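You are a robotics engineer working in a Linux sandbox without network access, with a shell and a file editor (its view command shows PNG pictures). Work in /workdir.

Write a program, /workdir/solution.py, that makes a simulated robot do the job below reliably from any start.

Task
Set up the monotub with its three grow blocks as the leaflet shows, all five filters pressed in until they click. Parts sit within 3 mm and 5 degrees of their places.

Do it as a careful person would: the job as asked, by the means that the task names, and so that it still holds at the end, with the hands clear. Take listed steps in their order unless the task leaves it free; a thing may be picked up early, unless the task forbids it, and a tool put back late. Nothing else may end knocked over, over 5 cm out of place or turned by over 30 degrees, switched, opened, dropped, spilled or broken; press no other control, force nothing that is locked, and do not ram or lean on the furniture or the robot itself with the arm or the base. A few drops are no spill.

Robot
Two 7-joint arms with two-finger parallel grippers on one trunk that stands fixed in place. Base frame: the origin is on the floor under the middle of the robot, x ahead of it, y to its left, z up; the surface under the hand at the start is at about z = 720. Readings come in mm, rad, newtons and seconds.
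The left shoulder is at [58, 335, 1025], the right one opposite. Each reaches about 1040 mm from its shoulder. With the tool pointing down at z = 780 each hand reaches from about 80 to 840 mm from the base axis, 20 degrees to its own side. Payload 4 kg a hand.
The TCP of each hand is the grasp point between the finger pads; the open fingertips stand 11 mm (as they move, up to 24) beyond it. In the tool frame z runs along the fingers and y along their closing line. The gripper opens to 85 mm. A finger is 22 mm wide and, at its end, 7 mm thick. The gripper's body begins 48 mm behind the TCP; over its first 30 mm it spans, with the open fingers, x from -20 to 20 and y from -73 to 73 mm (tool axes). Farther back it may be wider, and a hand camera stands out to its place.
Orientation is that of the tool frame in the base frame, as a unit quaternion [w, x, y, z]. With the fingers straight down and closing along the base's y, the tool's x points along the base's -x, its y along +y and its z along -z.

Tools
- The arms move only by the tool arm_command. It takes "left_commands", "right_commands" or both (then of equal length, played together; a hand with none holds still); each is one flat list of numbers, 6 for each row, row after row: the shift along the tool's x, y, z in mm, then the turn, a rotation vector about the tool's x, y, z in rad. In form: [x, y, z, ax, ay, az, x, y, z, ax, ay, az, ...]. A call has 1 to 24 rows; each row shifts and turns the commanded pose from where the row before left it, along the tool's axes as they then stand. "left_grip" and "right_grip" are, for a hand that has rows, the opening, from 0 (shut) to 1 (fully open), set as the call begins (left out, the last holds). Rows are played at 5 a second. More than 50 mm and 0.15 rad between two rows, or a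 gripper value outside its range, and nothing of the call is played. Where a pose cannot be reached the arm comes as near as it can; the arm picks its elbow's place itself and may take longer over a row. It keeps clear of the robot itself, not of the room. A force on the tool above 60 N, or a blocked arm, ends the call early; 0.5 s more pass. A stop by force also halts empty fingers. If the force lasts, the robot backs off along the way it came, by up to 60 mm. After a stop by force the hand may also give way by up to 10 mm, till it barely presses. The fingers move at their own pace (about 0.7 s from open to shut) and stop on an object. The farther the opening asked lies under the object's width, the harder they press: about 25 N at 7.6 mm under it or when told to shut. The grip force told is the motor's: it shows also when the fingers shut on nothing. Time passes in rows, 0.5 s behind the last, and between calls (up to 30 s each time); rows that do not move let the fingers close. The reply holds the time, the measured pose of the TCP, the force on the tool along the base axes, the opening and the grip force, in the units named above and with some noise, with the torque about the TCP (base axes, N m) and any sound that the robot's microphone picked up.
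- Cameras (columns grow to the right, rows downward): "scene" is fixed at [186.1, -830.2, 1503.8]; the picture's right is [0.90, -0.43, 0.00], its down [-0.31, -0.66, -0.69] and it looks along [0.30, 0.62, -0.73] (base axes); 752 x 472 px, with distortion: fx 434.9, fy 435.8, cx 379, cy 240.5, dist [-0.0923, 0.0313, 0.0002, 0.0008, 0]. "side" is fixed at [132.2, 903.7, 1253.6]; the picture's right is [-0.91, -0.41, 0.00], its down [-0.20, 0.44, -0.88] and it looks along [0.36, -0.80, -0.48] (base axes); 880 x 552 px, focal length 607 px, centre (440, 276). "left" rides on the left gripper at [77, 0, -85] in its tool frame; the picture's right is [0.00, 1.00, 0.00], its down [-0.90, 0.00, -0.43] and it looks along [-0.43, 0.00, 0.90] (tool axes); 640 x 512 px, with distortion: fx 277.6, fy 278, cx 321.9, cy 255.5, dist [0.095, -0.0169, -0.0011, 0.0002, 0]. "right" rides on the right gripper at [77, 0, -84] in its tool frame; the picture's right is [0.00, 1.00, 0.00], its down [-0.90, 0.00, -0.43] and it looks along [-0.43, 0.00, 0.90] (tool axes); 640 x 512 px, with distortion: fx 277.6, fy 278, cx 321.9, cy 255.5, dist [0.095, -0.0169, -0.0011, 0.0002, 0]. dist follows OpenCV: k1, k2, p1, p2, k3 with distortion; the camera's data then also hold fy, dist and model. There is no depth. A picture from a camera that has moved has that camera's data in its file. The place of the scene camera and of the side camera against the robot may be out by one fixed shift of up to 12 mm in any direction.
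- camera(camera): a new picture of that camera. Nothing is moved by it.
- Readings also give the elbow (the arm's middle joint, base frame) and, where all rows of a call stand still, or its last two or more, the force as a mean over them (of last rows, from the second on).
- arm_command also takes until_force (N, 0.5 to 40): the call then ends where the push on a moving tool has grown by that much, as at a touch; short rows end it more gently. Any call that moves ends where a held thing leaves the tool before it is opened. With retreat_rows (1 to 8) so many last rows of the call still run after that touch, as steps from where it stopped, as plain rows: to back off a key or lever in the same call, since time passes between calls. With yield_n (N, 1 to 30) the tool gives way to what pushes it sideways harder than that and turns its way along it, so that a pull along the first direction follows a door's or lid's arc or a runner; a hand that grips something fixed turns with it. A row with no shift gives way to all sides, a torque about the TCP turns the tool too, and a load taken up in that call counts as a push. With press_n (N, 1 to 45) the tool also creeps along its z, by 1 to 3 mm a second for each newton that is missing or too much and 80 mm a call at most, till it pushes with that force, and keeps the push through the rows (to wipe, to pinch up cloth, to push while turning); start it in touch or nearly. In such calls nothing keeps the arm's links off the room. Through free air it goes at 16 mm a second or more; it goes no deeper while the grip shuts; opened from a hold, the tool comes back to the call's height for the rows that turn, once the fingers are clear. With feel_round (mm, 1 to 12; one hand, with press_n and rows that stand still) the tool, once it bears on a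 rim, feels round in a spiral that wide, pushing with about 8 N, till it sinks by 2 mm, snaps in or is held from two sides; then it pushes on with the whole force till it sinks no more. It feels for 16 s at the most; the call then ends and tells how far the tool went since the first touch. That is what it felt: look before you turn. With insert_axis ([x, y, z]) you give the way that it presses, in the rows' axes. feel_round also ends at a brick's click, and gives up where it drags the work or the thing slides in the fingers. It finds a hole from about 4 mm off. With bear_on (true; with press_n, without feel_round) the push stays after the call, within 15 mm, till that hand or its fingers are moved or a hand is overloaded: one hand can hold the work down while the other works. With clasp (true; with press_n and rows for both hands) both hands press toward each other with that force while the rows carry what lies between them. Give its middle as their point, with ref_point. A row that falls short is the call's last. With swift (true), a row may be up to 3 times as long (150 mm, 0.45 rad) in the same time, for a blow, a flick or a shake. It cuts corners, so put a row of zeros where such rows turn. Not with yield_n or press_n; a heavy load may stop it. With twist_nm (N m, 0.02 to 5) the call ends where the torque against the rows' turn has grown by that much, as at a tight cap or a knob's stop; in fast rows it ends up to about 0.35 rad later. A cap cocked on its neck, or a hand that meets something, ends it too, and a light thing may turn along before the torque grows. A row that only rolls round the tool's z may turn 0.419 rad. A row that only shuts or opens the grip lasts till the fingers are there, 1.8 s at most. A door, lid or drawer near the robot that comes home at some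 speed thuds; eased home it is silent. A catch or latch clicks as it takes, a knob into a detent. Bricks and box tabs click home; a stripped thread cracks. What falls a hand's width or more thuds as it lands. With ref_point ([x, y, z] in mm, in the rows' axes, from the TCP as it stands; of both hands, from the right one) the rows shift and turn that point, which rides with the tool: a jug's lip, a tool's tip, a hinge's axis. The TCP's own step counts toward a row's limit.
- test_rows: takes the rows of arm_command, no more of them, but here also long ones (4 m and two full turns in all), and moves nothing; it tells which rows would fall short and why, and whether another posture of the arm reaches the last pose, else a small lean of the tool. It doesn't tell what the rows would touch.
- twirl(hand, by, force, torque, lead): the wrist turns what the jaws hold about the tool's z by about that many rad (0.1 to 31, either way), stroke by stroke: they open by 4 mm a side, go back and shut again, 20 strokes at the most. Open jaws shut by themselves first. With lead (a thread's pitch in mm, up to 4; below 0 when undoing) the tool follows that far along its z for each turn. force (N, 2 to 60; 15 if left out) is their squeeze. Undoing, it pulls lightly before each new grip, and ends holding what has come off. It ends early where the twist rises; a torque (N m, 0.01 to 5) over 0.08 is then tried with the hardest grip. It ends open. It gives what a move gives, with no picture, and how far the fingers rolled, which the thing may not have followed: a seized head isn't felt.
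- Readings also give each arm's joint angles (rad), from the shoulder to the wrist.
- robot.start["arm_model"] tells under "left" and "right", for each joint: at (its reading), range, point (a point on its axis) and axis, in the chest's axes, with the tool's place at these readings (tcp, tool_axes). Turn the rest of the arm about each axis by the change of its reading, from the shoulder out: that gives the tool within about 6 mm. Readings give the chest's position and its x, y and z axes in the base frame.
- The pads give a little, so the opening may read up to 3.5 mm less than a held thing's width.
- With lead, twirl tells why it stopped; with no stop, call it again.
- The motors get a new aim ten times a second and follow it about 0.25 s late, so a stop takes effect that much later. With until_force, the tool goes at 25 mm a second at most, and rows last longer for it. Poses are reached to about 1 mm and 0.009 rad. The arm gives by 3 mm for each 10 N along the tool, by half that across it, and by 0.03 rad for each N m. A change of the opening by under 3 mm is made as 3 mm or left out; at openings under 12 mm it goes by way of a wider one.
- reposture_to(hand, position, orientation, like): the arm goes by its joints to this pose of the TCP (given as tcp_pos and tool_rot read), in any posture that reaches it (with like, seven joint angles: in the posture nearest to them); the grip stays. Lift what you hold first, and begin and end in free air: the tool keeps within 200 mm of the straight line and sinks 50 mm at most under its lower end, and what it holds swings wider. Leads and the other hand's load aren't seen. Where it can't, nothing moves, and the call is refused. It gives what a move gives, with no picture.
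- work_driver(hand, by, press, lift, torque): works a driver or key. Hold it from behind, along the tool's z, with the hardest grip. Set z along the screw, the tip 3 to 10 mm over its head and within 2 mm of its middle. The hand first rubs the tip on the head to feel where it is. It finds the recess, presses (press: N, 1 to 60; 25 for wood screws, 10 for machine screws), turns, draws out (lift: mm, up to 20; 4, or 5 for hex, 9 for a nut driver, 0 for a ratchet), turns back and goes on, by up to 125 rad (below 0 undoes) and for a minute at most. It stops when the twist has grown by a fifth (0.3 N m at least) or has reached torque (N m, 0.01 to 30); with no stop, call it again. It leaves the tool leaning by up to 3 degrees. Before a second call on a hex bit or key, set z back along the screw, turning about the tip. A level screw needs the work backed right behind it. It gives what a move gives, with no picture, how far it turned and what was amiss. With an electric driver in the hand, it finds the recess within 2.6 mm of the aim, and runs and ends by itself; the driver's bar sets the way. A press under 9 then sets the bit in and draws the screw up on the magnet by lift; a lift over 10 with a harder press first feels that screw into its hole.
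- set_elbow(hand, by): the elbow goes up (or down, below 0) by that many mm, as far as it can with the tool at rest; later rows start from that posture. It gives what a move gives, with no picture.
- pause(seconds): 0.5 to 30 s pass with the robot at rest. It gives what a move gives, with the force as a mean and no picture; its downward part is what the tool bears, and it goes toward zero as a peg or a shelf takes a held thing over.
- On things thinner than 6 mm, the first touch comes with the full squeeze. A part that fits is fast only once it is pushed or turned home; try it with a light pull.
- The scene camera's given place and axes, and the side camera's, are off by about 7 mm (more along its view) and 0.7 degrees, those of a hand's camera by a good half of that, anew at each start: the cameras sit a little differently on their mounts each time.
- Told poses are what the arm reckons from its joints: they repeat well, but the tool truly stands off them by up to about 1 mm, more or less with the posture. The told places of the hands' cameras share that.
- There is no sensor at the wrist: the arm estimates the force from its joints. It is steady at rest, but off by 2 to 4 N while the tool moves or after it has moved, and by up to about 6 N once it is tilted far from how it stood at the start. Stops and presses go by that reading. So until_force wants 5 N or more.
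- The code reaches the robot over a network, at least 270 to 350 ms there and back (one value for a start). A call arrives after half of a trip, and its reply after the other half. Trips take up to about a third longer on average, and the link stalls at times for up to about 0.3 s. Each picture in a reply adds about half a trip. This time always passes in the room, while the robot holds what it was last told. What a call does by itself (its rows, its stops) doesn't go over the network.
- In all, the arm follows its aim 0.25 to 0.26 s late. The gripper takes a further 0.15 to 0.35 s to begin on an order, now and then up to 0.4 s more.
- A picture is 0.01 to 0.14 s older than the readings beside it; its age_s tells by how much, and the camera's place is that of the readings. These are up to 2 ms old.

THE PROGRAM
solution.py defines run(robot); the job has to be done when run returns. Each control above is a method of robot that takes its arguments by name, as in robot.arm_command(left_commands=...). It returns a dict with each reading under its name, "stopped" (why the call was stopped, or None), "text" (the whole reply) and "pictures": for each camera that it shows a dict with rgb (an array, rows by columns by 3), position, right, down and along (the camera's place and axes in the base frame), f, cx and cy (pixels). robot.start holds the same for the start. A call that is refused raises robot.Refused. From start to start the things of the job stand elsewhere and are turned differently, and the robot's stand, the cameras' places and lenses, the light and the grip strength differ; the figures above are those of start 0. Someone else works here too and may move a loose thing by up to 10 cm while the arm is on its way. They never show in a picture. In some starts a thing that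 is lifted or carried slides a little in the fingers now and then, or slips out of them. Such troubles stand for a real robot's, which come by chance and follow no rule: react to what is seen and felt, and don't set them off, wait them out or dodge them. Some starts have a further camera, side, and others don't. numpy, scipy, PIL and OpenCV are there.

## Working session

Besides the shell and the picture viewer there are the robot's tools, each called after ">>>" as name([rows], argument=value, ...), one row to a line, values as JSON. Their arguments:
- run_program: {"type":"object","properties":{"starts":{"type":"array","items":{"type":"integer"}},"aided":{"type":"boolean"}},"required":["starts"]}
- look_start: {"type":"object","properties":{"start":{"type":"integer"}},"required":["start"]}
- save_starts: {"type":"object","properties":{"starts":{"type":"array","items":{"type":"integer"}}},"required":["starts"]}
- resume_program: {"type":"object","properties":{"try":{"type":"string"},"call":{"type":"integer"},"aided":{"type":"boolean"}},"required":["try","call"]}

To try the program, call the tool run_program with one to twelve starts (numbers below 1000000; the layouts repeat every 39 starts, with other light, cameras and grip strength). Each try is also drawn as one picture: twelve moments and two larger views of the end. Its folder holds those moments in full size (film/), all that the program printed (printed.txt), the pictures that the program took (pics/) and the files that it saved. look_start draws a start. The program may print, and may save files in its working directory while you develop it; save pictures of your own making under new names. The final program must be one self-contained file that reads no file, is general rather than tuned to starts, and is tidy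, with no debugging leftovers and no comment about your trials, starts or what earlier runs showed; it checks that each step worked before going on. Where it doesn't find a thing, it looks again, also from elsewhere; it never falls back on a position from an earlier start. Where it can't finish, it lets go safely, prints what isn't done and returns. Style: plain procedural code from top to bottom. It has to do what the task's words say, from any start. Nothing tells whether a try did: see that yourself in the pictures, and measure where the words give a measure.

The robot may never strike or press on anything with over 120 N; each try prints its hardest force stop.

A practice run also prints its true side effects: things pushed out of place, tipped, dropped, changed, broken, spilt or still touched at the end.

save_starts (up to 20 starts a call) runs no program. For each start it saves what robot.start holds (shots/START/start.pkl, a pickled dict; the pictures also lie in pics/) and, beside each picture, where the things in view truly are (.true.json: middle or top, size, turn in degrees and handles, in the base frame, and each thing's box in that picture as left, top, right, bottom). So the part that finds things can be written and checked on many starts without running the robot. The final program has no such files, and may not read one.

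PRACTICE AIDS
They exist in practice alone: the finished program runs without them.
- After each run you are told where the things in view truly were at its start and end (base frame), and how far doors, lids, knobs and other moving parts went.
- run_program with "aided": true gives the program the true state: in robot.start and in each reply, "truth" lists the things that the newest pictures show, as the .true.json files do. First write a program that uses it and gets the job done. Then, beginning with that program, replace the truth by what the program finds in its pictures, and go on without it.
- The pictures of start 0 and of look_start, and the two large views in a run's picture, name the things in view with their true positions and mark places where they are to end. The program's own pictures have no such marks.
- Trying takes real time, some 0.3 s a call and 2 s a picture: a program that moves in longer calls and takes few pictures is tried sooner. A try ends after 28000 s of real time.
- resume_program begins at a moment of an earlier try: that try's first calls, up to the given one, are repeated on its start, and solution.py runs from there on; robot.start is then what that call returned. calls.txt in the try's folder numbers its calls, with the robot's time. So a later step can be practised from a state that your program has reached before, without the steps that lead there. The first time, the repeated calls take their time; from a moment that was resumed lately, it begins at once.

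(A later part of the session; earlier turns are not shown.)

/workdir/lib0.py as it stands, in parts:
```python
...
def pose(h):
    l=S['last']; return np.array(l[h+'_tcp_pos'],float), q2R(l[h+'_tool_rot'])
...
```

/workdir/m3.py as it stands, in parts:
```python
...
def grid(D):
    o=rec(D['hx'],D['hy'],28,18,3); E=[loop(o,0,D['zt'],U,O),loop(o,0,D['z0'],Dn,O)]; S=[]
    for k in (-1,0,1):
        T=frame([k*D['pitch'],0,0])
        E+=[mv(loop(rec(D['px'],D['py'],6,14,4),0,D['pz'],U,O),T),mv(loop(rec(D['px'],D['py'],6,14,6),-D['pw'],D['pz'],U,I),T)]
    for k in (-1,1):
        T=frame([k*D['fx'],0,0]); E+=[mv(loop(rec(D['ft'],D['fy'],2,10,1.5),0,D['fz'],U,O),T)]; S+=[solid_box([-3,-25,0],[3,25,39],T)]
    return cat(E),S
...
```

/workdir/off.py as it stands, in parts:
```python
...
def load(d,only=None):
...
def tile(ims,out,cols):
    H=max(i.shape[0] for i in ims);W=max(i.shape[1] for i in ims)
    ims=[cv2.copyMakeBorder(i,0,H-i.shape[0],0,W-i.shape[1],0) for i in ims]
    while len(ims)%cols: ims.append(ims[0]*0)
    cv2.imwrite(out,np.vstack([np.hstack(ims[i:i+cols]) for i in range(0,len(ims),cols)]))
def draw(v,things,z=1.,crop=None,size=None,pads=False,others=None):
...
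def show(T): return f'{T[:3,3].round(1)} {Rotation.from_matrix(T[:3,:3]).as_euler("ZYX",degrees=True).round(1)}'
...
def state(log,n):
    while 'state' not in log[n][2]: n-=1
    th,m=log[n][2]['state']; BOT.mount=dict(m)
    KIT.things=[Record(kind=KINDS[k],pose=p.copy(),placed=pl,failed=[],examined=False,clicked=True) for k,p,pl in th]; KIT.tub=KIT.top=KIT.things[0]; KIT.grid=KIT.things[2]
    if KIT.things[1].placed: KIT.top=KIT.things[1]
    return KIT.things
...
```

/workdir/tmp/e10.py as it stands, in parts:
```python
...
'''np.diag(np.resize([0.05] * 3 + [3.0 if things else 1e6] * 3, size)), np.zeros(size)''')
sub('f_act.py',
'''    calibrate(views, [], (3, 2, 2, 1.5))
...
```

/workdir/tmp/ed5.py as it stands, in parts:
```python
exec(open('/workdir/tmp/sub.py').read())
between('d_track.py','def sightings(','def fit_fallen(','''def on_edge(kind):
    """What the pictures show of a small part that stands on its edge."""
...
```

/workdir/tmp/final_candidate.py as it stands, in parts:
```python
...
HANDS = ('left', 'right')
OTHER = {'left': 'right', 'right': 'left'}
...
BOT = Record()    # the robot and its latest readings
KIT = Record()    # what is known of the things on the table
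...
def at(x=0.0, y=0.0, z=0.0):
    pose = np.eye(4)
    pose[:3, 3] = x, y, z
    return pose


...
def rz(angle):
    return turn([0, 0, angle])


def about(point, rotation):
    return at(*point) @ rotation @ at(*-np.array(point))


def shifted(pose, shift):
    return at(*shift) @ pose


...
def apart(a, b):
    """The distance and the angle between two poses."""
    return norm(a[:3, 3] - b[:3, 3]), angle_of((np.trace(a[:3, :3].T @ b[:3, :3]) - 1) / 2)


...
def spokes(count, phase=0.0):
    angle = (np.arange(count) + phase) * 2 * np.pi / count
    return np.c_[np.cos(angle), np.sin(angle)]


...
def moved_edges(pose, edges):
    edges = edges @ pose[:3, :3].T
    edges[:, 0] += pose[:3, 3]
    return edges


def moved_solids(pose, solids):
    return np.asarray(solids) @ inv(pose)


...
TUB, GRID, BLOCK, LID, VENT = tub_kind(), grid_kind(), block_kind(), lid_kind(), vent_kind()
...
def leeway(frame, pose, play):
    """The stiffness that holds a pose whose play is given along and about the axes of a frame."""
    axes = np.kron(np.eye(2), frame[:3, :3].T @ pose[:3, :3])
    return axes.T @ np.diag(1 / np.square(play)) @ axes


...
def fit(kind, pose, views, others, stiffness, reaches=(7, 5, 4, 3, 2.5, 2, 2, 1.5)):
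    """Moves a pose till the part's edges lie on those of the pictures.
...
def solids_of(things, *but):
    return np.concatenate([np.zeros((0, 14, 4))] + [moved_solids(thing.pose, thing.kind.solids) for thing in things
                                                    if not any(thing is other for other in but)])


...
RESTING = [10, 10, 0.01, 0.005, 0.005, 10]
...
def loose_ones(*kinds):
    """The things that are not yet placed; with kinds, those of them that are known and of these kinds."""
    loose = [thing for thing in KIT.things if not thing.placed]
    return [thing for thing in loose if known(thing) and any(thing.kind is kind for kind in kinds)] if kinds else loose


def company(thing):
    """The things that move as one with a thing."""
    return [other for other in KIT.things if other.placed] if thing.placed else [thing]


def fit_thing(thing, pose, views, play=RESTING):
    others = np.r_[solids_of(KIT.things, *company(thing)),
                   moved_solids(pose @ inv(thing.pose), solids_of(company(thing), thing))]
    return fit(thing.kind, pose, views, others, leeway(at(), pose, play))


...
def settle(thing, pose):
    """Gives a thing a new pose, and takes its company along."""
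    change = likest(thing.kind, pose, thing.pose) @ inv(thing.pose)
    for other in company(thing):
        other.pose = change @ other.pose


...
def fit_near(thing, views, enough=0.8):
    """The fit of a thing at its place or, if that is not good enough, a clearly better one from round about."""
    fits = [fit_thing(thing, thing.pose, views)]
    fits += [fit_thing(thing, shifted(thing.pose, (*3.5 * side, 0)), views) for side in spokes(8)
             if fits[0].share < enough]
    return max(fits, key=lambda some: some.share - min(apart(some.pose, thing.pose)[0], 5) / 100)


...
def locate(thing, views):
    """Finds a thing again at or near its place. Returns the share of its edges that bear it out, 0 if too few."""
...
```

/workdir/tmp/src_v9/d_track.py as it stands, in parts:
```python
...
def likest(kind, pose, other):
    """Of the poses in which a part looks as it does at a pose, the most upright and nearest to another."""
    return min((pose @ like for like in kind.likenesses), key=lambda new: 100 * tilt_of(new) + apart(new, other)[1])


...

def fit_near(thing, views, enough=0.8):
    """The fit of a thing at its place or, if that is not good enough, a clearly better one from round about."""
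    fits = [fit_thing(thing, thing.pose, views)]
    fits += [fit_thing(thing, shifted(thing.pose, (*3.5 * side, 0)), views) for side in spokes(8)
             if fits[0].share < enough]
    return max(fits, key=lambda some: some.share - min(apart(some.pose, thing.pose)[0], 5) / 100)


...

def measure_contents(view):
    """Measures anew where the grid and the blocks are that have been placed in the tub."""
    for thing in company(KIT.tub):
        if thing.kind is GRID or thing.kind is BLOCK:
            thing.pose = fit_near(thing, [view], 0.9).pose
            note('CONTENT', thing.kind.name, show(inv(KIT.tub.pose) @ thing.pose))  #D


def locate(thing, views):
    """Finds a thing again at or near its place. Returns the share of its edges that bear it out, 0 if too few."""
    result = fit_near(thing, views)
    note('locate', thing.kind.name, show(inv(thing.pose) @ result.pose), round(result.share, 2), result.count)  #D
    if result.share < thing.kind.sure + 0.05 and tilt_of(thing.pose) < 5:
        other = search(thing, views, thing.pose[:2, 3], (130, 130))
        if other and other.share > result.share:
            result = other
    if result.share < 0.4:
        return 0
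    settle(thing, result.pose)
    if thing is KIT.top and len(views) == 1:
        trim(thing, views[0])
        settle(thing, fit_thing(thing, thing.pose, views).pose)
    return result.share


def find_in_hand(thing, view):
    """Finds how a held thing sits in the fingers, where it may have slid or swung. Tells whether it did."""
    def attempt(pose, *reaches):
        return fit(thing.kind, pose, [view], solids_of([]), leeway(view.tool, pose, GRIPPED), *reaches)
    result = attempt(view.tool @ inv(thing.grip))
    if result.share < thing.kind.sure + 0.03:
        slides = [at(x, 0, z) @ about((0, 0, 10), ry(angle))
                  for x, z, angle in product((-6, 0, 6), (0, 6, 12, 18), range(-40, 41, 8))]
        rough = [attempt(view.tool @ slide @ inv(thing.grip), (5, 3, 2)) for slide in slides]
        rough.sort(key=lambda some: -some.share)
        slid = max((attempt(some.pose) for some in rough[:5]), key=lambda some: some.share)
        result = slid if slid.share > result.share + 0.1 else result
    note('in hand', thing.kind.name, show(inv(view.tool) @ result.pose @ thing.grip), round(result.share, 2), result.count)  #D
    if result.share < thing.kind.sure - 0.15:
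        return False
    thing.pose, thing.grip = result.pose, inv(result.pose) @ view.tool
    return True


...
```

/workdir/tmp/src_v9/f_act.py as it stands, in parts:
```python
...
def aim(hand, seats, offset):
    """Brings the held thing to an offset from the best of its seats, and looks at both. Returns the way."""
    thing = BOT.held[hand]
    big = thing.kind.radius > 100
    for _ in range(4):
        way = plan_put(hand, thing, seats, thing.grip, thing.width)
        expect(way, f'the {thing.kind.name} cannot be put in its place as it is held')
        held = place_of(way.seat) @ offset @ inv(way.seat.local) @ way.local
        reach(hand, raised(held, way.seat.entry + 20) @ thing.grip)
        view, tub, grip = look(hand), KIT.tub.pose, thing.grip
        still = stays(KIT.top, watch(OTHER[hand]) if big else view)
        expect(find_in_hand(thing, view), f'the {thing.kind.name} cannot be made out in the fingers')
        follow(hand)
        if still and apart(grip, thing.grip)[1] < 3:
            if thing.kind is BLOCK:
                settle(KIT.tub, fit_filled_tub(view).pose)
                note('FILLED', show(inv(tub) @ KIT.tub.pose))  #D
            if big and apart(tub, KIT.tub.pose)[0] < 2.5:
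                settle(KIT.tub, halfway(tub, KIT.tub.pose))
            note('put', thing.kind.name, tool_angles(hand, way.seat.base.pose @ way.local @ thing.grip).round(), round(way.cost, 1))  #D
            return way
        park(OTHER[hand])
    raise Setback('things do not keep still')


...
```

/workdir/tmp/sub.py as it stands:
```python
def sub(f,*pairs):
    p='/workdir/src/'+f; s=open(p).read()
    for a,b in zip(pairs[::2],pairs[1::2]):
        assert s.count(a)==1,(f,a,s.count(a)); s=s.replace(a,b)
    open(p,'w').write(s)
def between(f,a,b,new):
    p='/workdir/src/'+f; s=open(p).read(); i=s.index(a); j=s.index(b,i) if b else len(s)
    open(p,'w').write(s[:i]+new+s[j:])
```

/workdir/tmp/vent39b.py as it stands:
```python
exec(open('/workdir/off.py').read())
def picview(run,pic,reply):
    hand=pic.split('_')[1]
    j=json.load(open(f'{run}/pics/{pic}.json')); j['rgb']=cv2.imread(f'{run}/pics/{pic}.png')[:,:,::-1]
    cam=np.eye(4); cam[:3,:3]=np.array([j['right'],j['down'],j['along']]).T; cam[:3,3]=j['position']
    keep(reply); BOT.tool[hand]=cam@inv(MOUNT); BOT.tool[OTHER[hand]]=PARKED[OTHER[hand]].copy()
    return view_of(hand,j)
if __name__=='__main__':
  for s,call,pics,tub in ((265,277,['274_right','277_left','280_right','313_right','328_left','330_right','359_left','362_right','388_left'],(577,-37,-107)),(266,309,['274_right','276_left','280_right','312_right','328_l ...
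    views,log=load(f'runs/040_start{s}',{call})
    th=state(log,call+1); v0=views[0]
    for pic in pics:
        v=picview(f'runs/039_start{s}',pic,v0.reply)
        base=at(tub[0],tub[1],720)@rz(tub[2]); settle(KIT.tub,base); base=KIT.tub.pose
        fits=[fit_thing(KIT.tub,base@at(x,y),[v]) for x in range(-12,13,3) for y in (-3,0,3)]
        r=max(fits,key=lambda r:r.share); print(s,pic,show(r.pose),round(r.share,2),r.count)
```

```bash
cd /workdir && export OPENBLAS_NUM_THREADS=1 && cat > tmp/ventstat.py <<'EOF'
exec(open('/workdir/off.py').read())
import re
rows=[]
for d in sorted(glob.glob('runs/03[0-38]_*')+glob.glob('runs/040_*')):
    L=open(d+'/log.txt').read().split('\n'); log=None
    for i,l in enumerate(L):
        if ' entered ' in l:
            gap=float(l.split('(')[1].split()[0]); again=' again ' in L[i-1]
            p=next((m for m in L[i+1:i+4] if ' pressed ' in m),None)
            if not p: continue
            loc=next((m for m in L[i+1:i+8] if 'locate tub' in m),None)
            log=log or pickle.load(open(d+'/log.pkl','rb'))
            a,b=int(l.split()[0]),int(p.split()[0])
            # end of easing: last nudge
            n=b
            while 'left_commands' in log[n+1][1] and 'right_commands' in log[n+1][1]: n+=1
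            mv={h:np.array(log[n][2][h+'_tcp_pos'])-log[a][2][h+'_tcp_pos'] for h in HANDS}
            rows.append((gap,again,int(p.split()[3]),n-b,round(norm(mv['left']),1),round(norm(mv['right']),1),float(loc.split('(')[1].split()[0]),loc.split()[-2],d[5:]))
rows.sort(key=lambda r:-abs(r[6]))
print(len(rows))
for r in rows[:14]: print(r)
rows.sort(key=lambda r:-r[2])
print()
for r in rows[:10]: print(r)
print(np.percentile([r[0] for r in rows],[5,50,95,100]),np.percentile([r[2] for r in rows],[5,50,95,100]))
EOF
python3 tmp/ventstat.py
```

```text
181
(2.3, False, 12, 6, np.float64(3.6), np.float64(0.5), -3.9, '0.63', '038_start253')
(8.0, True, 22, 9, np.float64(4.3), np.float64(5.1), -3.2, '0.78', '038_start247')
(0.7, False, 10, 6, np.float64(0.2), np.float64(1.9), -3.0, '0.8', '040_start265')
(1.5, True, 11, 6, np.float64(1.3), np.float64(1.9), -2.9, '0.64', '031_start225')
(1.7, False, 9, 5, np.float64(2.2), np.float64(2.8), -2.8, '0.71', '038_start247')
(1.9, False, 8, 4, np.float64(1.9), np.float64(3.4), -2.4, '0.84', '032_start232')
(1.2, False, 8, 4, np.float64(3.8), np.float64(3.4), 2.4, '0.66', '032_start237')
(1.8, False, 9, 4, np.float64(3.3), np.float64(2.3), -2.3, '0.53', '033_start241')
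(0.7, False, 10, 5, np.float64(2.8), np.float64(3.3), 2.2, '0.85', '032_start230')
(1.5, False, 10, 5, np.float64(1.8), np.float64(0.5), 2.2, '0.78', '033_start243')
(1.3, False, 13, 9, np.float64(0.4), np.float64(1.3), 2.1, '0.75', '038_start247')
(1.6, False, 8, 4, np.float64(4.8), np.float64(1.6), 2.0, '0.65', '038_start254')
(0.5, False, 10, 6, np.float64(0.9), np.float64(2.3), 1.9, '0.64', '033_start247')
(1.3, False, 9, 4, np.float64(2.6), np.float64(3.3), -1.9, '0.65', '038_start258')

(8.0, True, 22, 9, np.float64(4.3), np.float64(5.1), -3.2, '0.78', '038_start247')
(1.8, False, 14, 10, np.float64(2.6), np.float64(0.9), -0.1, '0.62', '038_start253')
(1.3, False, 13, 9, np.float64(0.4), np.float64(1.3), 2.1, '0.75', '038_start247')
(1.0, True, 13, 8, np.float64(0.6), np.float64(0.9), 0.8, '0.75', '040_start265')
(2.8, False, 13, 8, np.float64(2.0), np.float64(1.8), 0.7, '0.68', '031_start225')
(1.1, False, 13, 9, np.float64(1.3), np.float64(0.9), 0.3, '0.85', '033_start245')
(1.1, False, 13, 9, np.float64(1.3), np.float64(0.5), 0.0, '0.72', '040_start265')
(2.3, False, 12, 6, np.float64(3.6), np.float64(0.5), -3.9, '0.63', '038_start253')
(1.3, False, 12, 7, np.float64(0.6), np.float64(1.9), 1.7, '0.79', '040_start262')
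(1.9, False, 12, 8, np.float64(0.5), np.float64(1.5), 1.6, '0.79', '031_start223')
[0.7 1.5 2.3 8. ] [ 8.  9. 12. 22.]
```

```bash
cd /workdir && python3 - <<'EOF'
for s in (265,266):
    L=[l.split() for l in open(f'runs/039_start{s}/calls.txt')]
    cams=[int(l[0]) for l in L if l[3]=='camera']
    runs=[(a,b) for a,b in zip(cams,cams[1:]) if b-a>18]
    print(s,runs)
    for a,b in runs:
        if a<300: print(a,[round(float(L[i][1])-float(L[i-1][1]),1) for i in range(a,b)])
EOF
grep -A3 -B2 "again (8\|entered (8" runs/038_start247/log.txt | cut -c1-200
```

```text
265 [(141, 175), (192, 225), (242, 273), (370, 400), (503, 526)]
141 [1.9, 4.1, 1.2, 3.2, 1.2, 1.2, 1.3, 1.2, 1.2, 1.2, 1.3, 1.2, 1.2, 1.2, 1.2, 1.3, 1.2, 1.2, 1.2, 1.2, 1.3, 1.2, 1.2, 1.2, 1.2, 1.9, 1.2, 1.8, 1.8, 1.9, 1.2, 5.5, 1.7, 0.3]
192 [1.8, 4.3, 1.2, 3.2, 1.2, 1.2, 1.2, 1.3, 1.2, 1.2, 1.3, 1.2, 1.2, 1.2, 1.3, 1.2, 1.2, 1.2, 1.2, 1.3, 1.2, 1.2, 1.2, 1.3, 1.8, 1.2, 1.8, 1.8, 1.9, 1.2, 5.0, 1.8, 0.3]
242 [1.8, 4.0, 1.2, 2.9, 2.4, 1.2, 1.2, 1.3, 1.2, 1.2, 1.3, 1.2, 1.3, 1.2, 1.2, 1.2, 1.3, 1.2, 1.2, 1.2, 1.2, 1.3, 1.8, 1.4, 1.8, 1.9, 1.8, 1.3, 5.4, 1.2, 0.4]
266 [(145, 177), (194, 225), (242, 273), (404, 431), (534, 565)]
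145 [2.3, 4.4, 1.2, 3.3, 1.2, 1.3, 1.3, 1.3, 1.4, 1.3, 1.2, 1.3, 1.4, 1.3, 1.2, 1.3, 1.3, 1.2, 1.3, 1.3, 1.2, 1.3, 1.2, 1.9, 1.6, 1.8, 1.9, 1.7, 1.3, 5.0, 1.3, 0.4]
194 [2.1, 4.2, 1.3, 3.3, 1.2, 1.3, 1.3, 1.2, 1.4, 1.2, 1.3, 1.3, 1.3, 1.3, 1.3, 1.2, 1.3, 1.2, 1.3, 1.3, 1.2, 1.3, 2.0, 1.4, 1.9, 2.7, 1.9, 1.2, 5.1, 1.3, 0.3]
242 [1.9, 4.3, 1.2, 3.0, 2.7, 1.3, 1.2, 1.3, 1.3, 1.3, 1.3, 1.2, 1.3, 1.2, 1.3, 1.3, 1.3, 1.3, 1.2, 1.3, 1.2, 1.3, 1.9, 1.5, 1.8, 2.3, 2.0, 1.2, 5.2, 1.7, 0.4]
348 t779 stopped stopped in row 9 (right hand): the force on the tool changed by as much as was asked; the  {'right': ('(478.4 -140.8 826.1 | 179.0 -0.0 39.3)', array([-1.6, -1.4,  0. ]))}
348 t779 again (9.5 0.1 -0.5 | 0.0 -0.1 -0.2) [-1.6 -1.4  0. ]
349 t782 entered (8.0 0.6 -0.4 | 0.0 -0.4 0.2) [-7.9 -7.3  1.6]
371 t809 pressed 22  [array([-21.6, -21. ,   5.9]), array([23.7, 24.7, -1.1])]
388 t838 locate tub (-3.2 -0.5 -0.0 | -0.0 0.0 -0.0) 0.78 193
388 t838 trim right -0.19 0.77 194
```

```bash
cd /workdir && export OPENBLAS_NUM_THREADS=1 && cat > tmp/ventstat2.py <<'EOF'
exec(open('/workdir/off.py').read())
rows=[]
def tubat(log,n,step):
    while True:
        T=[t for t in log[n][2].get('truth') or [] if t['name']=='monotub'] if log[n][0]=='camera' else []
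        if T: return np.array(T[0]['centre'],float)
        n+=step
for d in sorted(glob.glob('runs/03[0-38]_*')+glob.glob('runs/040_*')):
    L=open(d+'/log.txt').read().split('\n'); log=None
    for i,l in enumerate(L):
        if ' entered ' in l:
            gap=float(l.split('(')[1].split()[0])
            p=next((m for m in L[i+1:i+4] if ' pressed ' in m),None)
            if not p: continue
            log=log or pickle.load(open(d+'/log.pkl','rb'))
            a,b=int(l.split()[0]),int(p.split()[0])
            hand=[h for h in HANDS if h+'_commands' in log[a][1]][0]; helper=OTHER[hand]
            n=b
            while 'left_commands' in log[n+1][1] and 'right_commands' in log[n+1][1]: n+=1
            c=a
            while log[c][0]!='camera': c-=1
            while 'left_tcp_pos' not in log[c][2]: c-=1
            th=log[a][2]['state'][0]; tub=th[0][1]; P=lambda k,h: np.array(log[k][2][h+'_tcp_pos'])
            out=tub[:3,0]*np.sign((P(a,hand)-tub[:3,3])@tub[:3,0])
            g=gap+(P(n,hand)-P(a,hand))@out; hp=(P(n,helper)-P(c,helper))@out
            true=(tubat(log,n,1)-tubat(log,a,-1))@out
            rows.append((g,hp,true,'snap' in p))
R=np.array(rows,float); ok=R[:,3]>0
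for k,nm in ((0,'filter'),(1,'helper')):
    e=R[ok,2]-R[ok,k]; print(nm,e.mean().round(2),e.std().round(2),np.abs(e).max().round(2))
print('none',R[ok,2].mean(),R[ok,2].std()); print(R[np.argsort(-np.abs(R[:,2]))[:10]]); print(R[~ok])
EOF
python3 tmp/ventstat2.py
```

```text
filter 0.42 0.88 4.71
helper 0.28 0.84 4.43
none 0.3619187271608164 0.8105233908228215
[[-0.71 -0.16  4.    1.  ]
 [-0.97 -1.27  3.16  1.  ]
 [-1.31 -0.64  3.    1.  ]
 [-0.42 -0.89  2.99  1.  ]
 [ 3.34 -5.94  2.81  0.  ]
 [-1.06 -0.87  2.18  1.  ]
 [ 0.1   0.3   2.    1.  ]
 [-2.51 -2.2  -2.    1.  ]
 [ 1.02  0.82  1.98  1.  ]
 [-2.11 -1.62 -1.97  1.  ]]
[[ 3.34 -5.94  2.81  0.  ]]
```

```bash
cd /workdir && export OPENBLAS_NUM_THREADS=1 && cat > tmp/vent39c.py <<'EOF'
exec(open('/workdir/tmp/vent39b.py').read().split("if __name__")[0])
s,call=265,277
views,log=load(f'runs/040_start{s}',{call}); th=state(log,call+1); v0=views[0]; ims=[]
v=picview(f'runs/039_start{s}','330_right',v0.reply)
for p in ((573.2,-45,72.3),(574.8,-37.8,72.3)):
    settle(KIT.tub,at(p[0],p[1],720)@rz(p[2])); r=fit_thing(KIT.tub,KIT.tub.pose,[v]); print(show(r.pose),r.share,r.count)
    settle(KIT.tub,r.pose); ims.append(draw(v,[KIT.tub],crop=20,size=800,others=th))
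tile(ims,'tmp/a.png',2)
EOF
python3 tmp/vent39c.py
```

```text
[572.5 -44.8 720. ] [72.4 -0.  -0. ] 0.8542245241710573 295
[574.8 -37.8 720. ] [72.3  0.  -0. ] 0.8702400584623917 294
```

View /workdir/tmp/a.png

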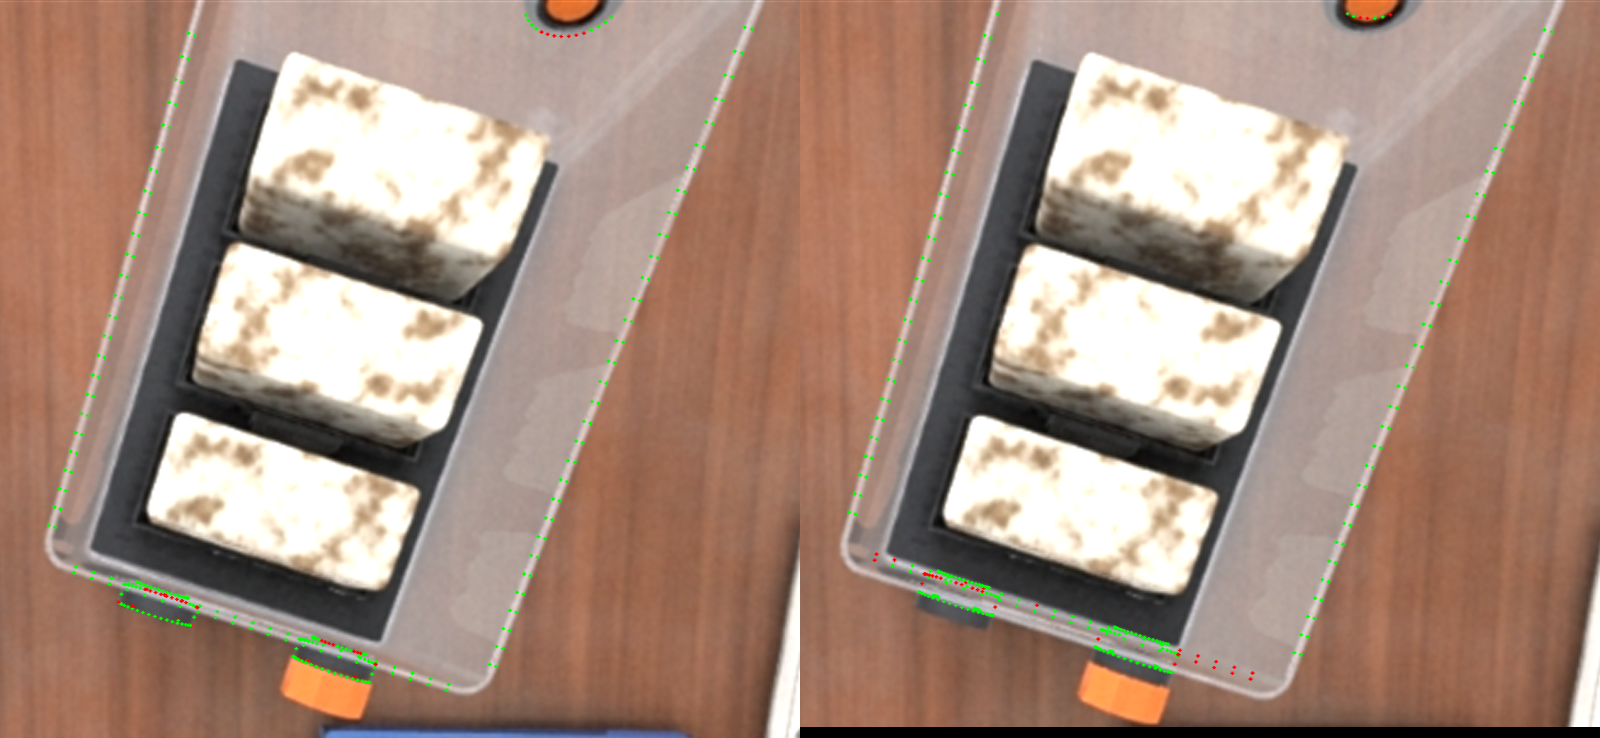

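```bash
cd /workdir && cp -r src tmp/src_v10_pre && export OPENBLAS_NUM_THREADS=1 && cat > tmp/tubloc.py <<'EOF'
exec(open('/workdir/off.py').read())
def note(*a): pass
def filled(pose,views):
    parts = [(inv(KIT.tub.pose) @ thing.pose, thing.kind) for thing in company(KIT.tub)]
    whole = Record(middle=TUB.middle, edges=np.concatenate([moved_edges(p, kind.edges) for p, kind in parts]),
                   solids=np.concatenate([moved_solids(p, kind.solids) for p, kind in parts[1:]]))
    return fit(whole, pose, views, solids_of(loose_ones()), leeway(at(), pose, RESTING))
rng=np.random.default_rng(int(sys.argv[1])); out=[]
for d in sorted(glob.glob('runs/038_*')+glob.glob('runs/033_*')+glob.glob('runs/032_*'))[int(sys.argv[1])::4]:
    L=open(d+'/log.txt').read().split('\n')
    calls=sorted({int(l.split()[0]) for l in L if 'locate tub' in l})
    views,log=load(d,set(calls))
    for v in views:
        n=v.call; th=state(log,n+1); true=KIT.tub.pose.copy(); th=state(log,n)
        if not KIT.grid.placed or not [t for t in v.truth or [] if t['name']=='monotub']: continue
        t=[t for t in v.truth if t['name']=='monotub'][0]
        if norm(true[:2,3]-t['centre'][:2])>2.5: print('logged off',d,n,(true[:2,3]-t['centre'][:2]).round(1)); continue
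        mount=dict(BOT.mount)
        for k in range(2):
            BOT.mount=dict(mount)
            a=rng.uniform(0,6.3); sh=np.array([np.cos(a),np.sin(a),0])*rng.uniform(4,12)*k
            settle(KIT.tub,shifted(true,sh)); t0=time.time()
            r=fit_near(KIT.tub,[v]); t1=time.time(); s=locate(KIT.tub,[v]); e0=(inv(true)@KIT.tub.pose)[:2,3]; t2=time.time()
            P=KIT.tub.pose
            fits=[filled(P@at(x,y),[v]) for x,y in((0,0),(7,0),(-7,0),(0,7),(0,-7))]
            out.append(dict(d=d,n=n,k=k,s=s,e0=e0,blocks=sum(x.placed for x in th),fits=[((inv(true)@f.pose)[:2,3],f.share,f.count) for f in fits],t=(t2-t1,time.time()-t2)))
pickle.dump(out,open(f'tmp/tubloc{sys.argv[1]}.pkl','wb'))
EOF
(python3 tmp/tubloc.py 0 & python3 tmp/tubloc.py 1; wait) 2>&1 | tail -20
python3 - <<'EOF'
import pickle,numpy as np
O=sum([pickle.load(open(f'/workdir/tmp/tubloc{i}.pkl','rb')) for i in (0,1)],[])
n=np.linalg.norm
print(len(O),np.mean([o['t'] for o in O],0))
for k in (0,1):
    S=[o for o in O if o['k']==k]
    print('k',k,len(S),'old bad',sum(n(o['e0'])>3 and o['s']>0 for o in S),'lost',sum(o['s']==0 for o in S))
    for m in (0,0.02,0.05,0.1):
        def pick(o):
            b=max(o['fits'],key=lambda f:f[1]); 
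            return b[0] if b[1]>o['fits'][0][1]+m else o['fits'][0][0]
        print('  margin',m,'bad',sum(n(pick(o))>3 for o in S))
for o in O:
    if n(o['e0'])>3 and o['s']>0: print(o['d'][5:],o['n'],o['k'],o['blocks'],round(o['s'],2),o['e0'].round(1),[(f[0].round().tolist(),round(float(f[1]),2)) for f in sorted(o['fits'],key=lambda f:-f[1])[:2]],round(o['fits'][0][1],2))
EOF
```

```text
logged off runs/032_start231 207 [-0.5  2.5]
logged off runs/032_start235 309 [1.8 1.8]
logged off runs/032_start239 241 [-1.7 -3.1]
logged off runs/038_start258 225 [-1.1 -3. ]
logged off runs/038_start258 268 [-1.2  2.8]
logged off runs/038_start258 280 [-1.2 -2.6]
logged off runs/038_start258 285 [-1.2 -2.6]
logged off runs/038_start253 190 [1.7 3.4]
794 [0.35015282 0.27463553]
k 0 397 old bad 3 lost 0
  margin 0 bad 1
  margin 0.02 bad 1
  margin 0.05 bad 1
  margin 0.1 bad 1
k 1 397 old bad 79 lost 64
  margin 0 bad 40
  margin 0.02 bad 41
  margin 0.05 bad 44
  margin 0.1 bad 48
032_start230 158 1 3 0.56 [-3. 11.] [([-0.0, 2.0], 0.5), ([0.0, 11.0], 0.49)] 0.49
032_start230 316 1 6 0.72 [-0.1  4.1] [([1.0, 0.0], 0.71), ([0.0, 1.0], 0.7)] 0.7
032_start230 319 1 6 0.43 [8.9 0.1] [([-0.0, 0.0], 0.63), ([9.0, 0.0], 0.34)] 0.34
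032_start230 361 1 7 0.49 [-4.4 -0.1] [([-0.0, 0.0], 0.61), ([-4.0, 0.0], 0.42)] 0.42
032_start230 405 1 8 0.47 [ -0.1 -10.4] [([0.0, -0.0], 0.56), ([-0.0, -10.0], 0.42)] 0.42
032_start230 409 1 8 0.47 [11.9 -0.1] [([3.0, 0.0], 0.52), ([11.0, 0.0], 0.4)] 0.4
032_start230 439 1 8 0.45 [ 0.1 -6.8] [([0.0, 0.0], 0.56), ([0.0, -5.0], 0.42)] 0.42
032_start230 442 1 9 0.6 [108.   0.] [([108.0, 0.0], 0.43), ([100.0, 0.0], 0.37)] 0.43
032_start234 150 1 4 0.87 [7.1 0. ] [([0.0, 0.0], 0.9), ([6.0, -0.0], 0.57)] 0.57
032_start234 179 1 5 0.58 [ -0.1 -11.4] [([0.0, -3.0], 0.6), ([-0.0, -11.0], 0.54)] 0.54
032_start234 182 1 5 0.67 [ 0. -4.] [([0.0, -2.0], 0.64), ([0.0, 2.0], 0.61)] 0.64
032_start234 224 1 6 0.59 [-0.2  9.6] [([0.0, -0.0], 0.77), ([0.0, 10.0], 0.47)] 0.47
032_start234 268 1 7 0.62 [-0.  -7.6] [([-0.0, -0.0], 0.8), ([-0.0, -7.0], 0.56)] 0.56
032_start234 300 1 7 0.43 [ 7.  -0.6] [([0.0, -0.0], 0.71), ([7.0, -1.0], 0.41)] 0.41
032_start238 126 1 4 0.57 [ 0.4 18.3] [([-0.0, 20.0], 0.53), ([-0.0, 26.0], 0.43)] 0.53
032_start238 151 1 5 0.4 [-8.8  5.6] [([-1.0, 5.0], 0.39), ([-9.0, 0.0], 0.35)] 0.34
032_start238 186 1 5 0.44 [-7.1  5.4] [([-0.0, 0.0], 0.53), ([-7.0, -0.0], 0.4)] 0.36
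032_start238 286 1 8 0.46 [-8.3 -0.1] [([-1.0, 0.0], 0.71), ([-8.0, 0.0], 0.39)] 0.39
033_start242 111 1 4 0.6 [12.9 -0. ] [([6.0, -0.0], 0.54), ([13.0, -0.0], 0.49)] 0.49
033_start242 126 1 4 0.47 [5.5 0. ] [([0.0, -0.0], 0.79), ([4.0, 0.0], 0.42)] 0.42
033_start242 139 1 5 0.59 [-0.1  6.3] [([0.0, -0.0], 0.78), ([0.0, 6.0], 0.58)] 0.58
033_start242 232 1 7 0.48 [-7.6 -0.1] [([-0.0, -0.0], 0.73), ([-8.0, -0.0], 0.42)] 0.42
033_start242 274 1 8 0.42 [ 0.  -6.9] [([-0.0, 0.0], 0.58), ([0.0, -6.0], 0.38)] 0.38
033_start242 319 1 9 0.42 [ 9.2 -1. ] [([-0.0, 0.0], 0.59), ([9.0, -1.0], 0.27)] 0.27
033_start246 109 1 4 0.46 [-1.1  6.6] [([-0.0, 0.0], 0.83), ([-0.0, 13.0], 0.39)] 0.38
033_start246 138 1 5 0.63 [-0.  -9.3] [([0.0, 0.0], 0.79), ([0.0, -9.0], 0.57)] 0.57
033_start246 172 1 5 0.52 [-7.3  0. ] [([0.0, 0.0], 0.65), ([-5.0, 0.0], 0.46)] 0.46
033_start246 321 1 9 0.57 [ 9.2 -0.3] [([-0.0, -0.0], 0.6), ([9.0, -1.0], 0.31)] 0.31
038_start247 339 1 7 0.49 [-0.2  3.4] [([-0.0, 0.0], 0.66), ([-0.0, -1.0], 0.61)] 0.66
038_start247 390 1 7 0.62 [-0.  -4.6] [([-0.0, 0.0], 0.75), ([-0.0, -2.0], 0.66)] 0.66
038_start247 422 1 7 0.41 [7.4 3.3] [([0.0, 0.0], 0.68), ([7.0, -2.0], 0.42)] 0.4
038_start247 438 1 8 0.43 [13.9  2.6] [([14.0, 1.0], 0.36), ([14.0, 9.0], 0.33)] 0.36
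038_start247 465 1 8 0.52 [7.  0.2] [([0.0, 1.0], 0.67), ([7.0, -0.0], 0.44)] 0.44
038_start247 483 1 9 0.45 [0.3 9.4] [([0.0, -0.0], 0.57), ([1.0, 7.0], 0.35)] 0.35
038_start253 92 1 3 0.69 [5.2 0. ] [([-0.0, -0.0], 0.9), ([14.0, 0.0], 0.58)] 0.57
038_start253 122 0 4 0.81 [ 3.3 -0. ] [([0.0, 0.0], 0.91), ([-1.0, -0.0], 0.74)] 0.91
038_start253 148 1 5 0.44 [-5.1 -0.2] [([-0.0, -0.0], 0.54), ([-5.0, -0.0], 0.36)] 0.36
038_start253 150 1 5 0.49 [9.2 0.2] [([0.0, 0.0], 0.8), ([9.0, 0.0], 0.46)] 0.46
038_start253 251 1 7 0.41 [10.7 -2.4] [([11.0, -1.0], 0.37), ([4.0, -2.0], 0.37)] 0.37
038_start253 330 1 8 0.44 [ 3.2 11.3] [([3.0, 13.0], 0.35), ([3.0, 2.0], 0.33)] 0.35
038_start257 100 1 4 0.66 [-3.5  0.1] [([0.0, 0.0], 0.86), ([-3.0, -0.0], 0.61)] 0.61
038_start257 166 1 5 0.42 [9.7 0.6] [([0.0, -0.0], 0.74), ([9.0, -0.0], 0.48)] 0.48
038_start257 263 1 8 0.54 [-0.1  9.7] [([-0.0, 1.0], 0.76), ([-0.0, 9.0], 0.5)] 0.5
038_start257 311 1 9 0.69 [-10.8  -0.1] [([-0.0, -1.0], 0.59), ([-19.0, -0.0], 0.42)] 0.41
032_start231 147 1 4 0.64 [-6.5  0. ] [([-0.0, -0.0], 0.92), ([-6.0, -0.0], 0.62)] 0.62
032_start231 264 1 7 0.52 [ 0.1 -7.8] [([-1.0, 0.0], 0.69), ([-1.0, -7.0], 0.36)] 0.36
032_start231 383 1 9 0.61 [-8.9 -0.1] [([0.0, -0.0], 0.61), ([-9.0, -0.0], 0.39)] 0.39
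032_start235 196 1 6 0.45 [8.8 0. ] [([0.0, -0.0], 0.71), ([9.0, -0.0], 0.43)] 0.43
032_start235 237 1 7 0.41 [13.1 -0.3] [([3.0, -0.0], 0.38), ([22.0, -0.0], 0.35)] 0.3
032_start235 284 1 8 0.42 [ 8.4 -0. ] [([-0.0, -0.0], 0.68), ([8.0, -0.0], 0.4)] 0.4
032_start239 126 1 4 0.54 [12.4  7.8] [([12.0, -0.0], 0.42), ([5.0, 8.0], 0.3)] 0.28
032_start239 197 1 6 0.48 [ 9.2 -0.1] [([-0.0, 0.0], 0.71), ([9.0, -0.0], 0.38)] 0.38
032_start239 199 0 6 0.59 [ 0.  -3.1] [([0.0, -3.0], 0.54), ([0.0, 3.0], 0.49)] 0.54
032_start239 246 1 7 0.51 [-0.3  8. ] [([0.0, 0.0], 0.51), ([-0.0, 16.0], 0.38)] 0.37
033_start243 84 1 3 0.52 [-16.3   9.1] [([-14.0, 0.0], 0.51), ([-15.0, 9.0], 0.25)] 0.25
033_start243 110 1 4 0.44 [-0.4  9. ] [([-0.0, -0.0], 0.89), ([-0.0, 9.0], 0.43)] 0.43
033_start243 145 1 5 0.56 [0.2 9.3] [([-0.0, 3.0], 0.57), ([-0.0, 16.0], 0.54)] 0.53
033_start243 225 1 6 0.51 [-7.2 -0.1] [([-0.0, 0.0], 0.76), ([-5.0, 0.0], 0.53)] 0.53
033_start243 242 1 7 0.41 [13.4 -0.2] [([4.0, 0.0], 0.39), ([13.0, -0.0], 0.35)] 0.35
033_start243 269 1 7 0.48 [ 3.3 -2.2] [([-1.0, 0.0], 0.73), ([-1.0, 0.0], 0.63)] 0.73
033_start243 336 1 9 0.57 [-13.9   0.5] [([-8.0, 1.0], 0.42), ([-21.0, 1.0], 0.37)] 0.37
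033_start247 204 1 5 0.43 [-4.7 -1.5] [([-1.0, -4.0], 0.4), ([1.0, 0.0], 0.35)] 0.3
033_start247 267 1 7 0.43 [9.  4.9] [([9.0, 5.0], 0.4), ([9.0, 12.0], 0.39)] 0.4
033_start247 308 1 8 0.62 [0.1 8.9] [([-0.0, -0.0], 0.73), ([-0.0, 19.0], 0.44)] 0.42
038_start250 92 1 3 0.43 [-7.8  0. ] [([-0.0, -0.0], 0.79), ([-7.0, -0.0], 0.41)] 0.41
038_start250 104 1 4 0.56 [-6.7 -0. ] [([0.0, -0.0], 0.75), ([-7.0, 0.0], 0.56)] 0.56
038_start254 123 1 5 0.55 [ 0.2 -9.6] [([-0.0, -2.0], 0.61), ([-0.0, -9.0], 0.52)] 0.52
038_start254 142 1 5 0.46 [-14.7  -0.4] [([-15.0, -0.0], 0.33), ([-7.0, -0.0], 0.31)] 0.33
038_start254 144 1 5 0.48 [9.1 0.1] [([0.0, -0.0], 0.73), ([9.0, -0.0], 0.5)] 0.5
038_start254 147 1 5 0.51 [ 8.9 -0.1] [([-0.0, 0.0], 0.62), ([9.0, 0.0], 0.4)] 0.4
038_start254 216 1 6 0.42 [ 9.1 -0.1] [([-0.0, 0.0], 0.72), ([16.0, 0.0], 0.4)] 0.37
038_start254 259 0 7 0.55 [3.1 3.4] [([3.0, 3.0], 0.51), ([3.0, -3.0], 0.41)] 0.51
038_start254 322 1 9 0.62 [-9.  -0.2] [([0.0, -0.0], 0.67), ([-9.0, -0.0], 0.36)] 0.36
038_start258 106 1 3 0.66 [-2.5  9.9] [([-0.0, 2.0], 0.59), ([-0.0, 10.0], 0.55)] 0.55
038_start258 147 1 4 0.41 [0.  9.9] [([0.0, 1.0], 0.73), ([0.0, 11.0], 0.54)] 0.54
038_start258 168 1 4 0.58 [-3.8 10.8] [([0.0, 11.0], 0.53), ([-3.0, 3.0], 0.35)] 0.35
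038_start258 182 1 4 0.48 [ 7.7 -0. ] [([1.0, -0.0], 0.71), ([7.0, -0.0], 0.53)] 0.53
038_start258 197 1 5 0.44 [ 9.1 -7.8] [([0.0, -8.0], 0.61), ([9.0, -8.0], 0.38)] 0.38
038_start258 240 1 6 0.63 [-0.3  9.4] [([0.0, 3.0], 0.63), ([0.0, 8.0], 0.57)] 0.57
038_start258 282 1 7 0.61 [-7.6 -0.1] [([-0.0, 0.0], 0.79), ([-8.0, 0.0], 0.49)] 0.49
038_start258 326 1 8 0.64 [ -0.  -10.8] [([-0.0, 0.0], 0.76), ([-0.0, -11.0], 0.48)] 0.48
038_start258 374 1 9 0.66 [10.7  0.2] [([1.0, 0.0], 0.64), ([11.0, 0.0], 0.45)] 0.45
```

```bash
cd /workdir && export OPENBLAS_NUM_THREADS=1 && python3 - <<'EOF'
exec(open('/workdir/tmp/sub.py').read())
between('d_track.py','def fit_near(','def measure_contents(','''def best_near(attempt, pose, enough, radii):
    """An attempt at a fit from a pose or, if that is not good enough, a clearly better one from round about."""
    fits = [attempt(pose)]
    for radius in radii:
        if max(some.share for some in fits) < enough:
            fits += [attempt(shifted(pose, (*radius * side, 0))) for side in spokes(8)]
    return max(fits, key=lambda some: some.share - min(apart(some.pose, pose)[0], 5) / 100)


def fit_near(thing, views, enough=0.8):
    return best_near(lambda pose: fit_thing(thing, pose, views), thing.pose, enough, [3.5])


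def fit_filled_tub(pose, views, radii=()):
    """Fits the tub together with what is in it, as its rim may show little and its thin edges look alike."""
    parts = [(inv(KIT.tub.pose) @ thing.pose, thing.kind) for thing in company(KIT.tub)]
    whole = Record(middle=TUB.middle, edges=np.concatenate([moved_edges(local, kind.edges) for local, kind in parts]),
                   solids=np.concatenate([moved_solids(local, kind.solids) for local, kind in parts[1:]]))
    others = solids_of(loose_ones())
    return best_near(lambda start: fit(whole, start, views, others, leeway(at(), start, RESTING)), pose, 0.75, radii)


''')
sub('d_track.py','''            result = other
    if result.share < 0.4:''','''            result = other
    if thing is KIT.tub and KIT.grid.placed:
        found = likest(TUB, result.pose, thing.pose)
        starts = [thing.pose] + [found] * int(apart(found, thing.pose)[0] > 5)
        whole = max((fit_filled_tub(start, views, (5, 10)) for start in starts), key=lambda some: some.share)
        if apart(whole.pose, found)[0] > 2 and whole.share > 0.45:
            result = fit_thing(thing, whole.pose, views)
            note('SORTED', show(inv(found) @ result.pose), round(whole.share, 2), round(result.share, 2))  #D
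    if result.share < 0.4:''')
sub('f_act.py','fit_filled_tub(view).pose','fit_filled_tub(KIT.tub.pose, [view]).pose')
EOF
sed -n '/^def best_near/,/^def find_in_hand/p' src/d_track.py | head -30 >/dev/null
cat > tmp/tubloc.py <<'EOF'
import sys
exec(open('/workdir/off.py').read())
def note(*a): pass
new=locate
old_src=open('/workdir/tmp/src_v10_pre/d_track.py').read(); old_src=old_src[old_src.index('def locate('):old_src.index('def find_in_hand')]
exec(old_src); old=locate
rng=np.random.default_rng(int(sys.argv[1])); out=[]
for d in sorted(glob.glob('runs/038_*')+glob.glob('runs/033_*')+glob.glob('runs/032_*'))[int(sys.argv[1])::4]:
    L=open(d+'/log.txt').read().split('\n')
    calls=sorted({int(l.split()[0]) for l in L if 'locate tub' in l})
    views,log=load(d,set(calls))
    for v in views:
        n=v.call; th=state(log,n+1); est=KIT.tub.pose.copy(); th=state(log,n); prior=KIT.tub.pose.copy()
        T=[t for t in v.truth or [] if t['name']=='monotub']
        if not KIT.grid.placed or not T: continue
        true=est.copy(); true[:2,3]=T[0]['centre'][:2]
        mount=dict(BOT.mount)
        for k in range(3):
            if k==2 and rng.random()<0.6: continue
            a=rng.uniform(0,6.3); sh=np.array([np.cos(a),np.sin(a),0])*(rng.uniform(4,12) if k==1 else rng.uniform(15,90))
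            o=dict(d=d,n=n,k=k)
            for nm,f in (('old',old),('new',new)):
                if nm=='old' and k==1: continue
                BOT.mount=dict(mount); settle(KIT.tub,shifted(true,sh) if k else prior); t0=time.time()
                s=f(KIT.tub,[v]); o[nm]=(s,(inv(true)@KIT.tub.pose)[:2,3],time.time()-t0)
            out.append(o)
pickle.dump(out,open(f'tmp/tubloc{sys.argv[1]}.pkl','wb'))
EOF
cat > tmp/tubrep.py <<'EOF'
import pickle,numpy as np,sys
O=sum([pickle.load(open(f'/workdir/tmp/tubloc{i}.pkl','rb')) for i in (0,1)],[])
n=np.linalg.norm
for k in (0,1,2):
    for nm in('old','new'):
        S=[o[nm] for o in O if o['k']==k and nm in o]
        if not S: continue
        e=np.array([n(s[1]) for s in S if s[0]>0])
        print('k',k,nm,len(S),'>2.5:',(e>2.5).sum(),'>4:',(e>4).sum(),'lost',sum(s[0]==0 for s in S),'rms ok',np.sqrt(np.mean(e[e<4]**2)).round(2),'t',np.mean([s[2] for s in S]).round(2))
for o in O:
    if o['k']==0 and (n(o['new'][1])>2.5 or n(o['old'][1])>2.5 or o['new'][0]==0): print(o['d'][5:],o['n'],[(round(float(o[m][0]),2),o[m][1].round(1)) for m in('old','new')])
print([(round(float(o['new'][0]),2),o['new'][1].round().tolist()) for o in O if o['k'] and o['new'][0] and n(o['new'][1])>4])
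EOF
(timeout 570 python3 tmp/tubloc.py 0 & timeout 570 python3 tmp/tubloc.py 1; wait) 2>&1 | tail -20; python3 tmp/tubrep.py
```

```text
Traceback (most recent call last):
  File "/workdir/tmp/tubrep.py", line 11, in <module>
    if o['k']==0 and (n(o['new'][1])>2.5 or n(o['old'][1])>2.5 or o['new'][0]==0): print(o['d'][5:],o['n'],[(round(float(o[m][0]),2),o[m][1].round(1)) for m in('old','new')])
                        ~^^^^^^^
KeyError: 'new'
```

```bash
cd /workdir && export OPENBLAS_NUM_THREADS=1 && (python3 tmp/tubloc.py 0 & python3 tmp/tubloc.py 1; wait) 2>&1 | tail -20; python3 tmp/tubrep.py
```

```text
Still running in the background as job /tmp/bash_jobs.1000/0d09ee991bcd (pid 19590).
```

```bash
cat /tmp/bash_jobs.1000/0d09ee991bcd/stdout
```

```text
k 0 old 405 >2.5: 9 >4: 0 lost 0 rms ok 0.92 t 0.25
k 0 new 405 >2.5: 8 >4: 0 lost 0 rms ok 0.9 t 0.92
k 1 new 405 >2.5: 12 >4: 4 lost 6 rms ok 0.91 t 1.87
k 2 old 167 >2.5: 18 >4: 18 lost 118 rms ok 0.71 t 0.84
k 2 new 167 >2.5: 22 >4: 22 lost 113 rms ok 0.73 t 2.02
038_start253 122 [(0.81, array([3.5, 0.1])), (0.73, array([-0.2,  0.1]))]
038_start253 190 [(0.62, array([-2.2,  3.1])), (0.62, array([-2.2,  3.1]))]
032_start231 207 [(0.64, array([-1.3,  2.2])), (0.64, array([-1.3,  2.2]))]
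032_start235 309 [(0.81, array([ 1.8, -1.8])), (0.81, array([ 1.8, -1.8]))]
032_start239 241 [(0.51, array([-0.7, -3.5])), (0.51, array([-0.7, -3.5]))]
038_start258 225 [(0.66, array([-1.1, -3.1])), (0.66, array([-1.1, -3.1]))]
038_start258 268 [(0.72, array([-1.4,  2.7])), (0.72, array([-1.4,  2.7]))]
038_start258 280 [(0.49, array([-1. , -2.7])), (0.49, array([-1. , -2.7]))]
038_start258 285 [(0.51, array([-1.1, -2.7])), (0.51, array([-1.1, -2.7]))]
[(0.64, [-18.0, 11.0]), (0.67, [40.0, -12.0]), (0.51, [-0.0, 89.0]), (0.47, [-17.0, 14.0]), (0.44, [25.0, 21.0]), (0.61, [-24.0, 1.0]), (0.67, [-29.0, 0.0]), (0.58, [0.0, -12.0]), (0.42, [0.0, 24.0]), (0.51, [-1.0, 29.0]), (0.47, [-1.0, -4.0]), (0.57, [0.0, -20.0]), (0.48, [-0.0, -10.0]), (0.5, [14.0, 1.0]), (0.49, [0.0, 54.0]), (0.46, [37.0, 6.0]), (0.41, [-52.0, 14.0]), (0.5, [-38.0, 0.0]), (0.55, [0.0, -6.0]), (0.56, [1.0, -21.0]), (0.45, [1.0, 4.0]), (0.54, [-0.0, -10.0]), (0.4, [0.0, -24.0]), (0.42, [-24.0, 0.0]), (0.63, [1.0, 27.0]), (0.43, [81.0, 2.0])]
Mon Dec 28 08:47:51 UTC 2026
```

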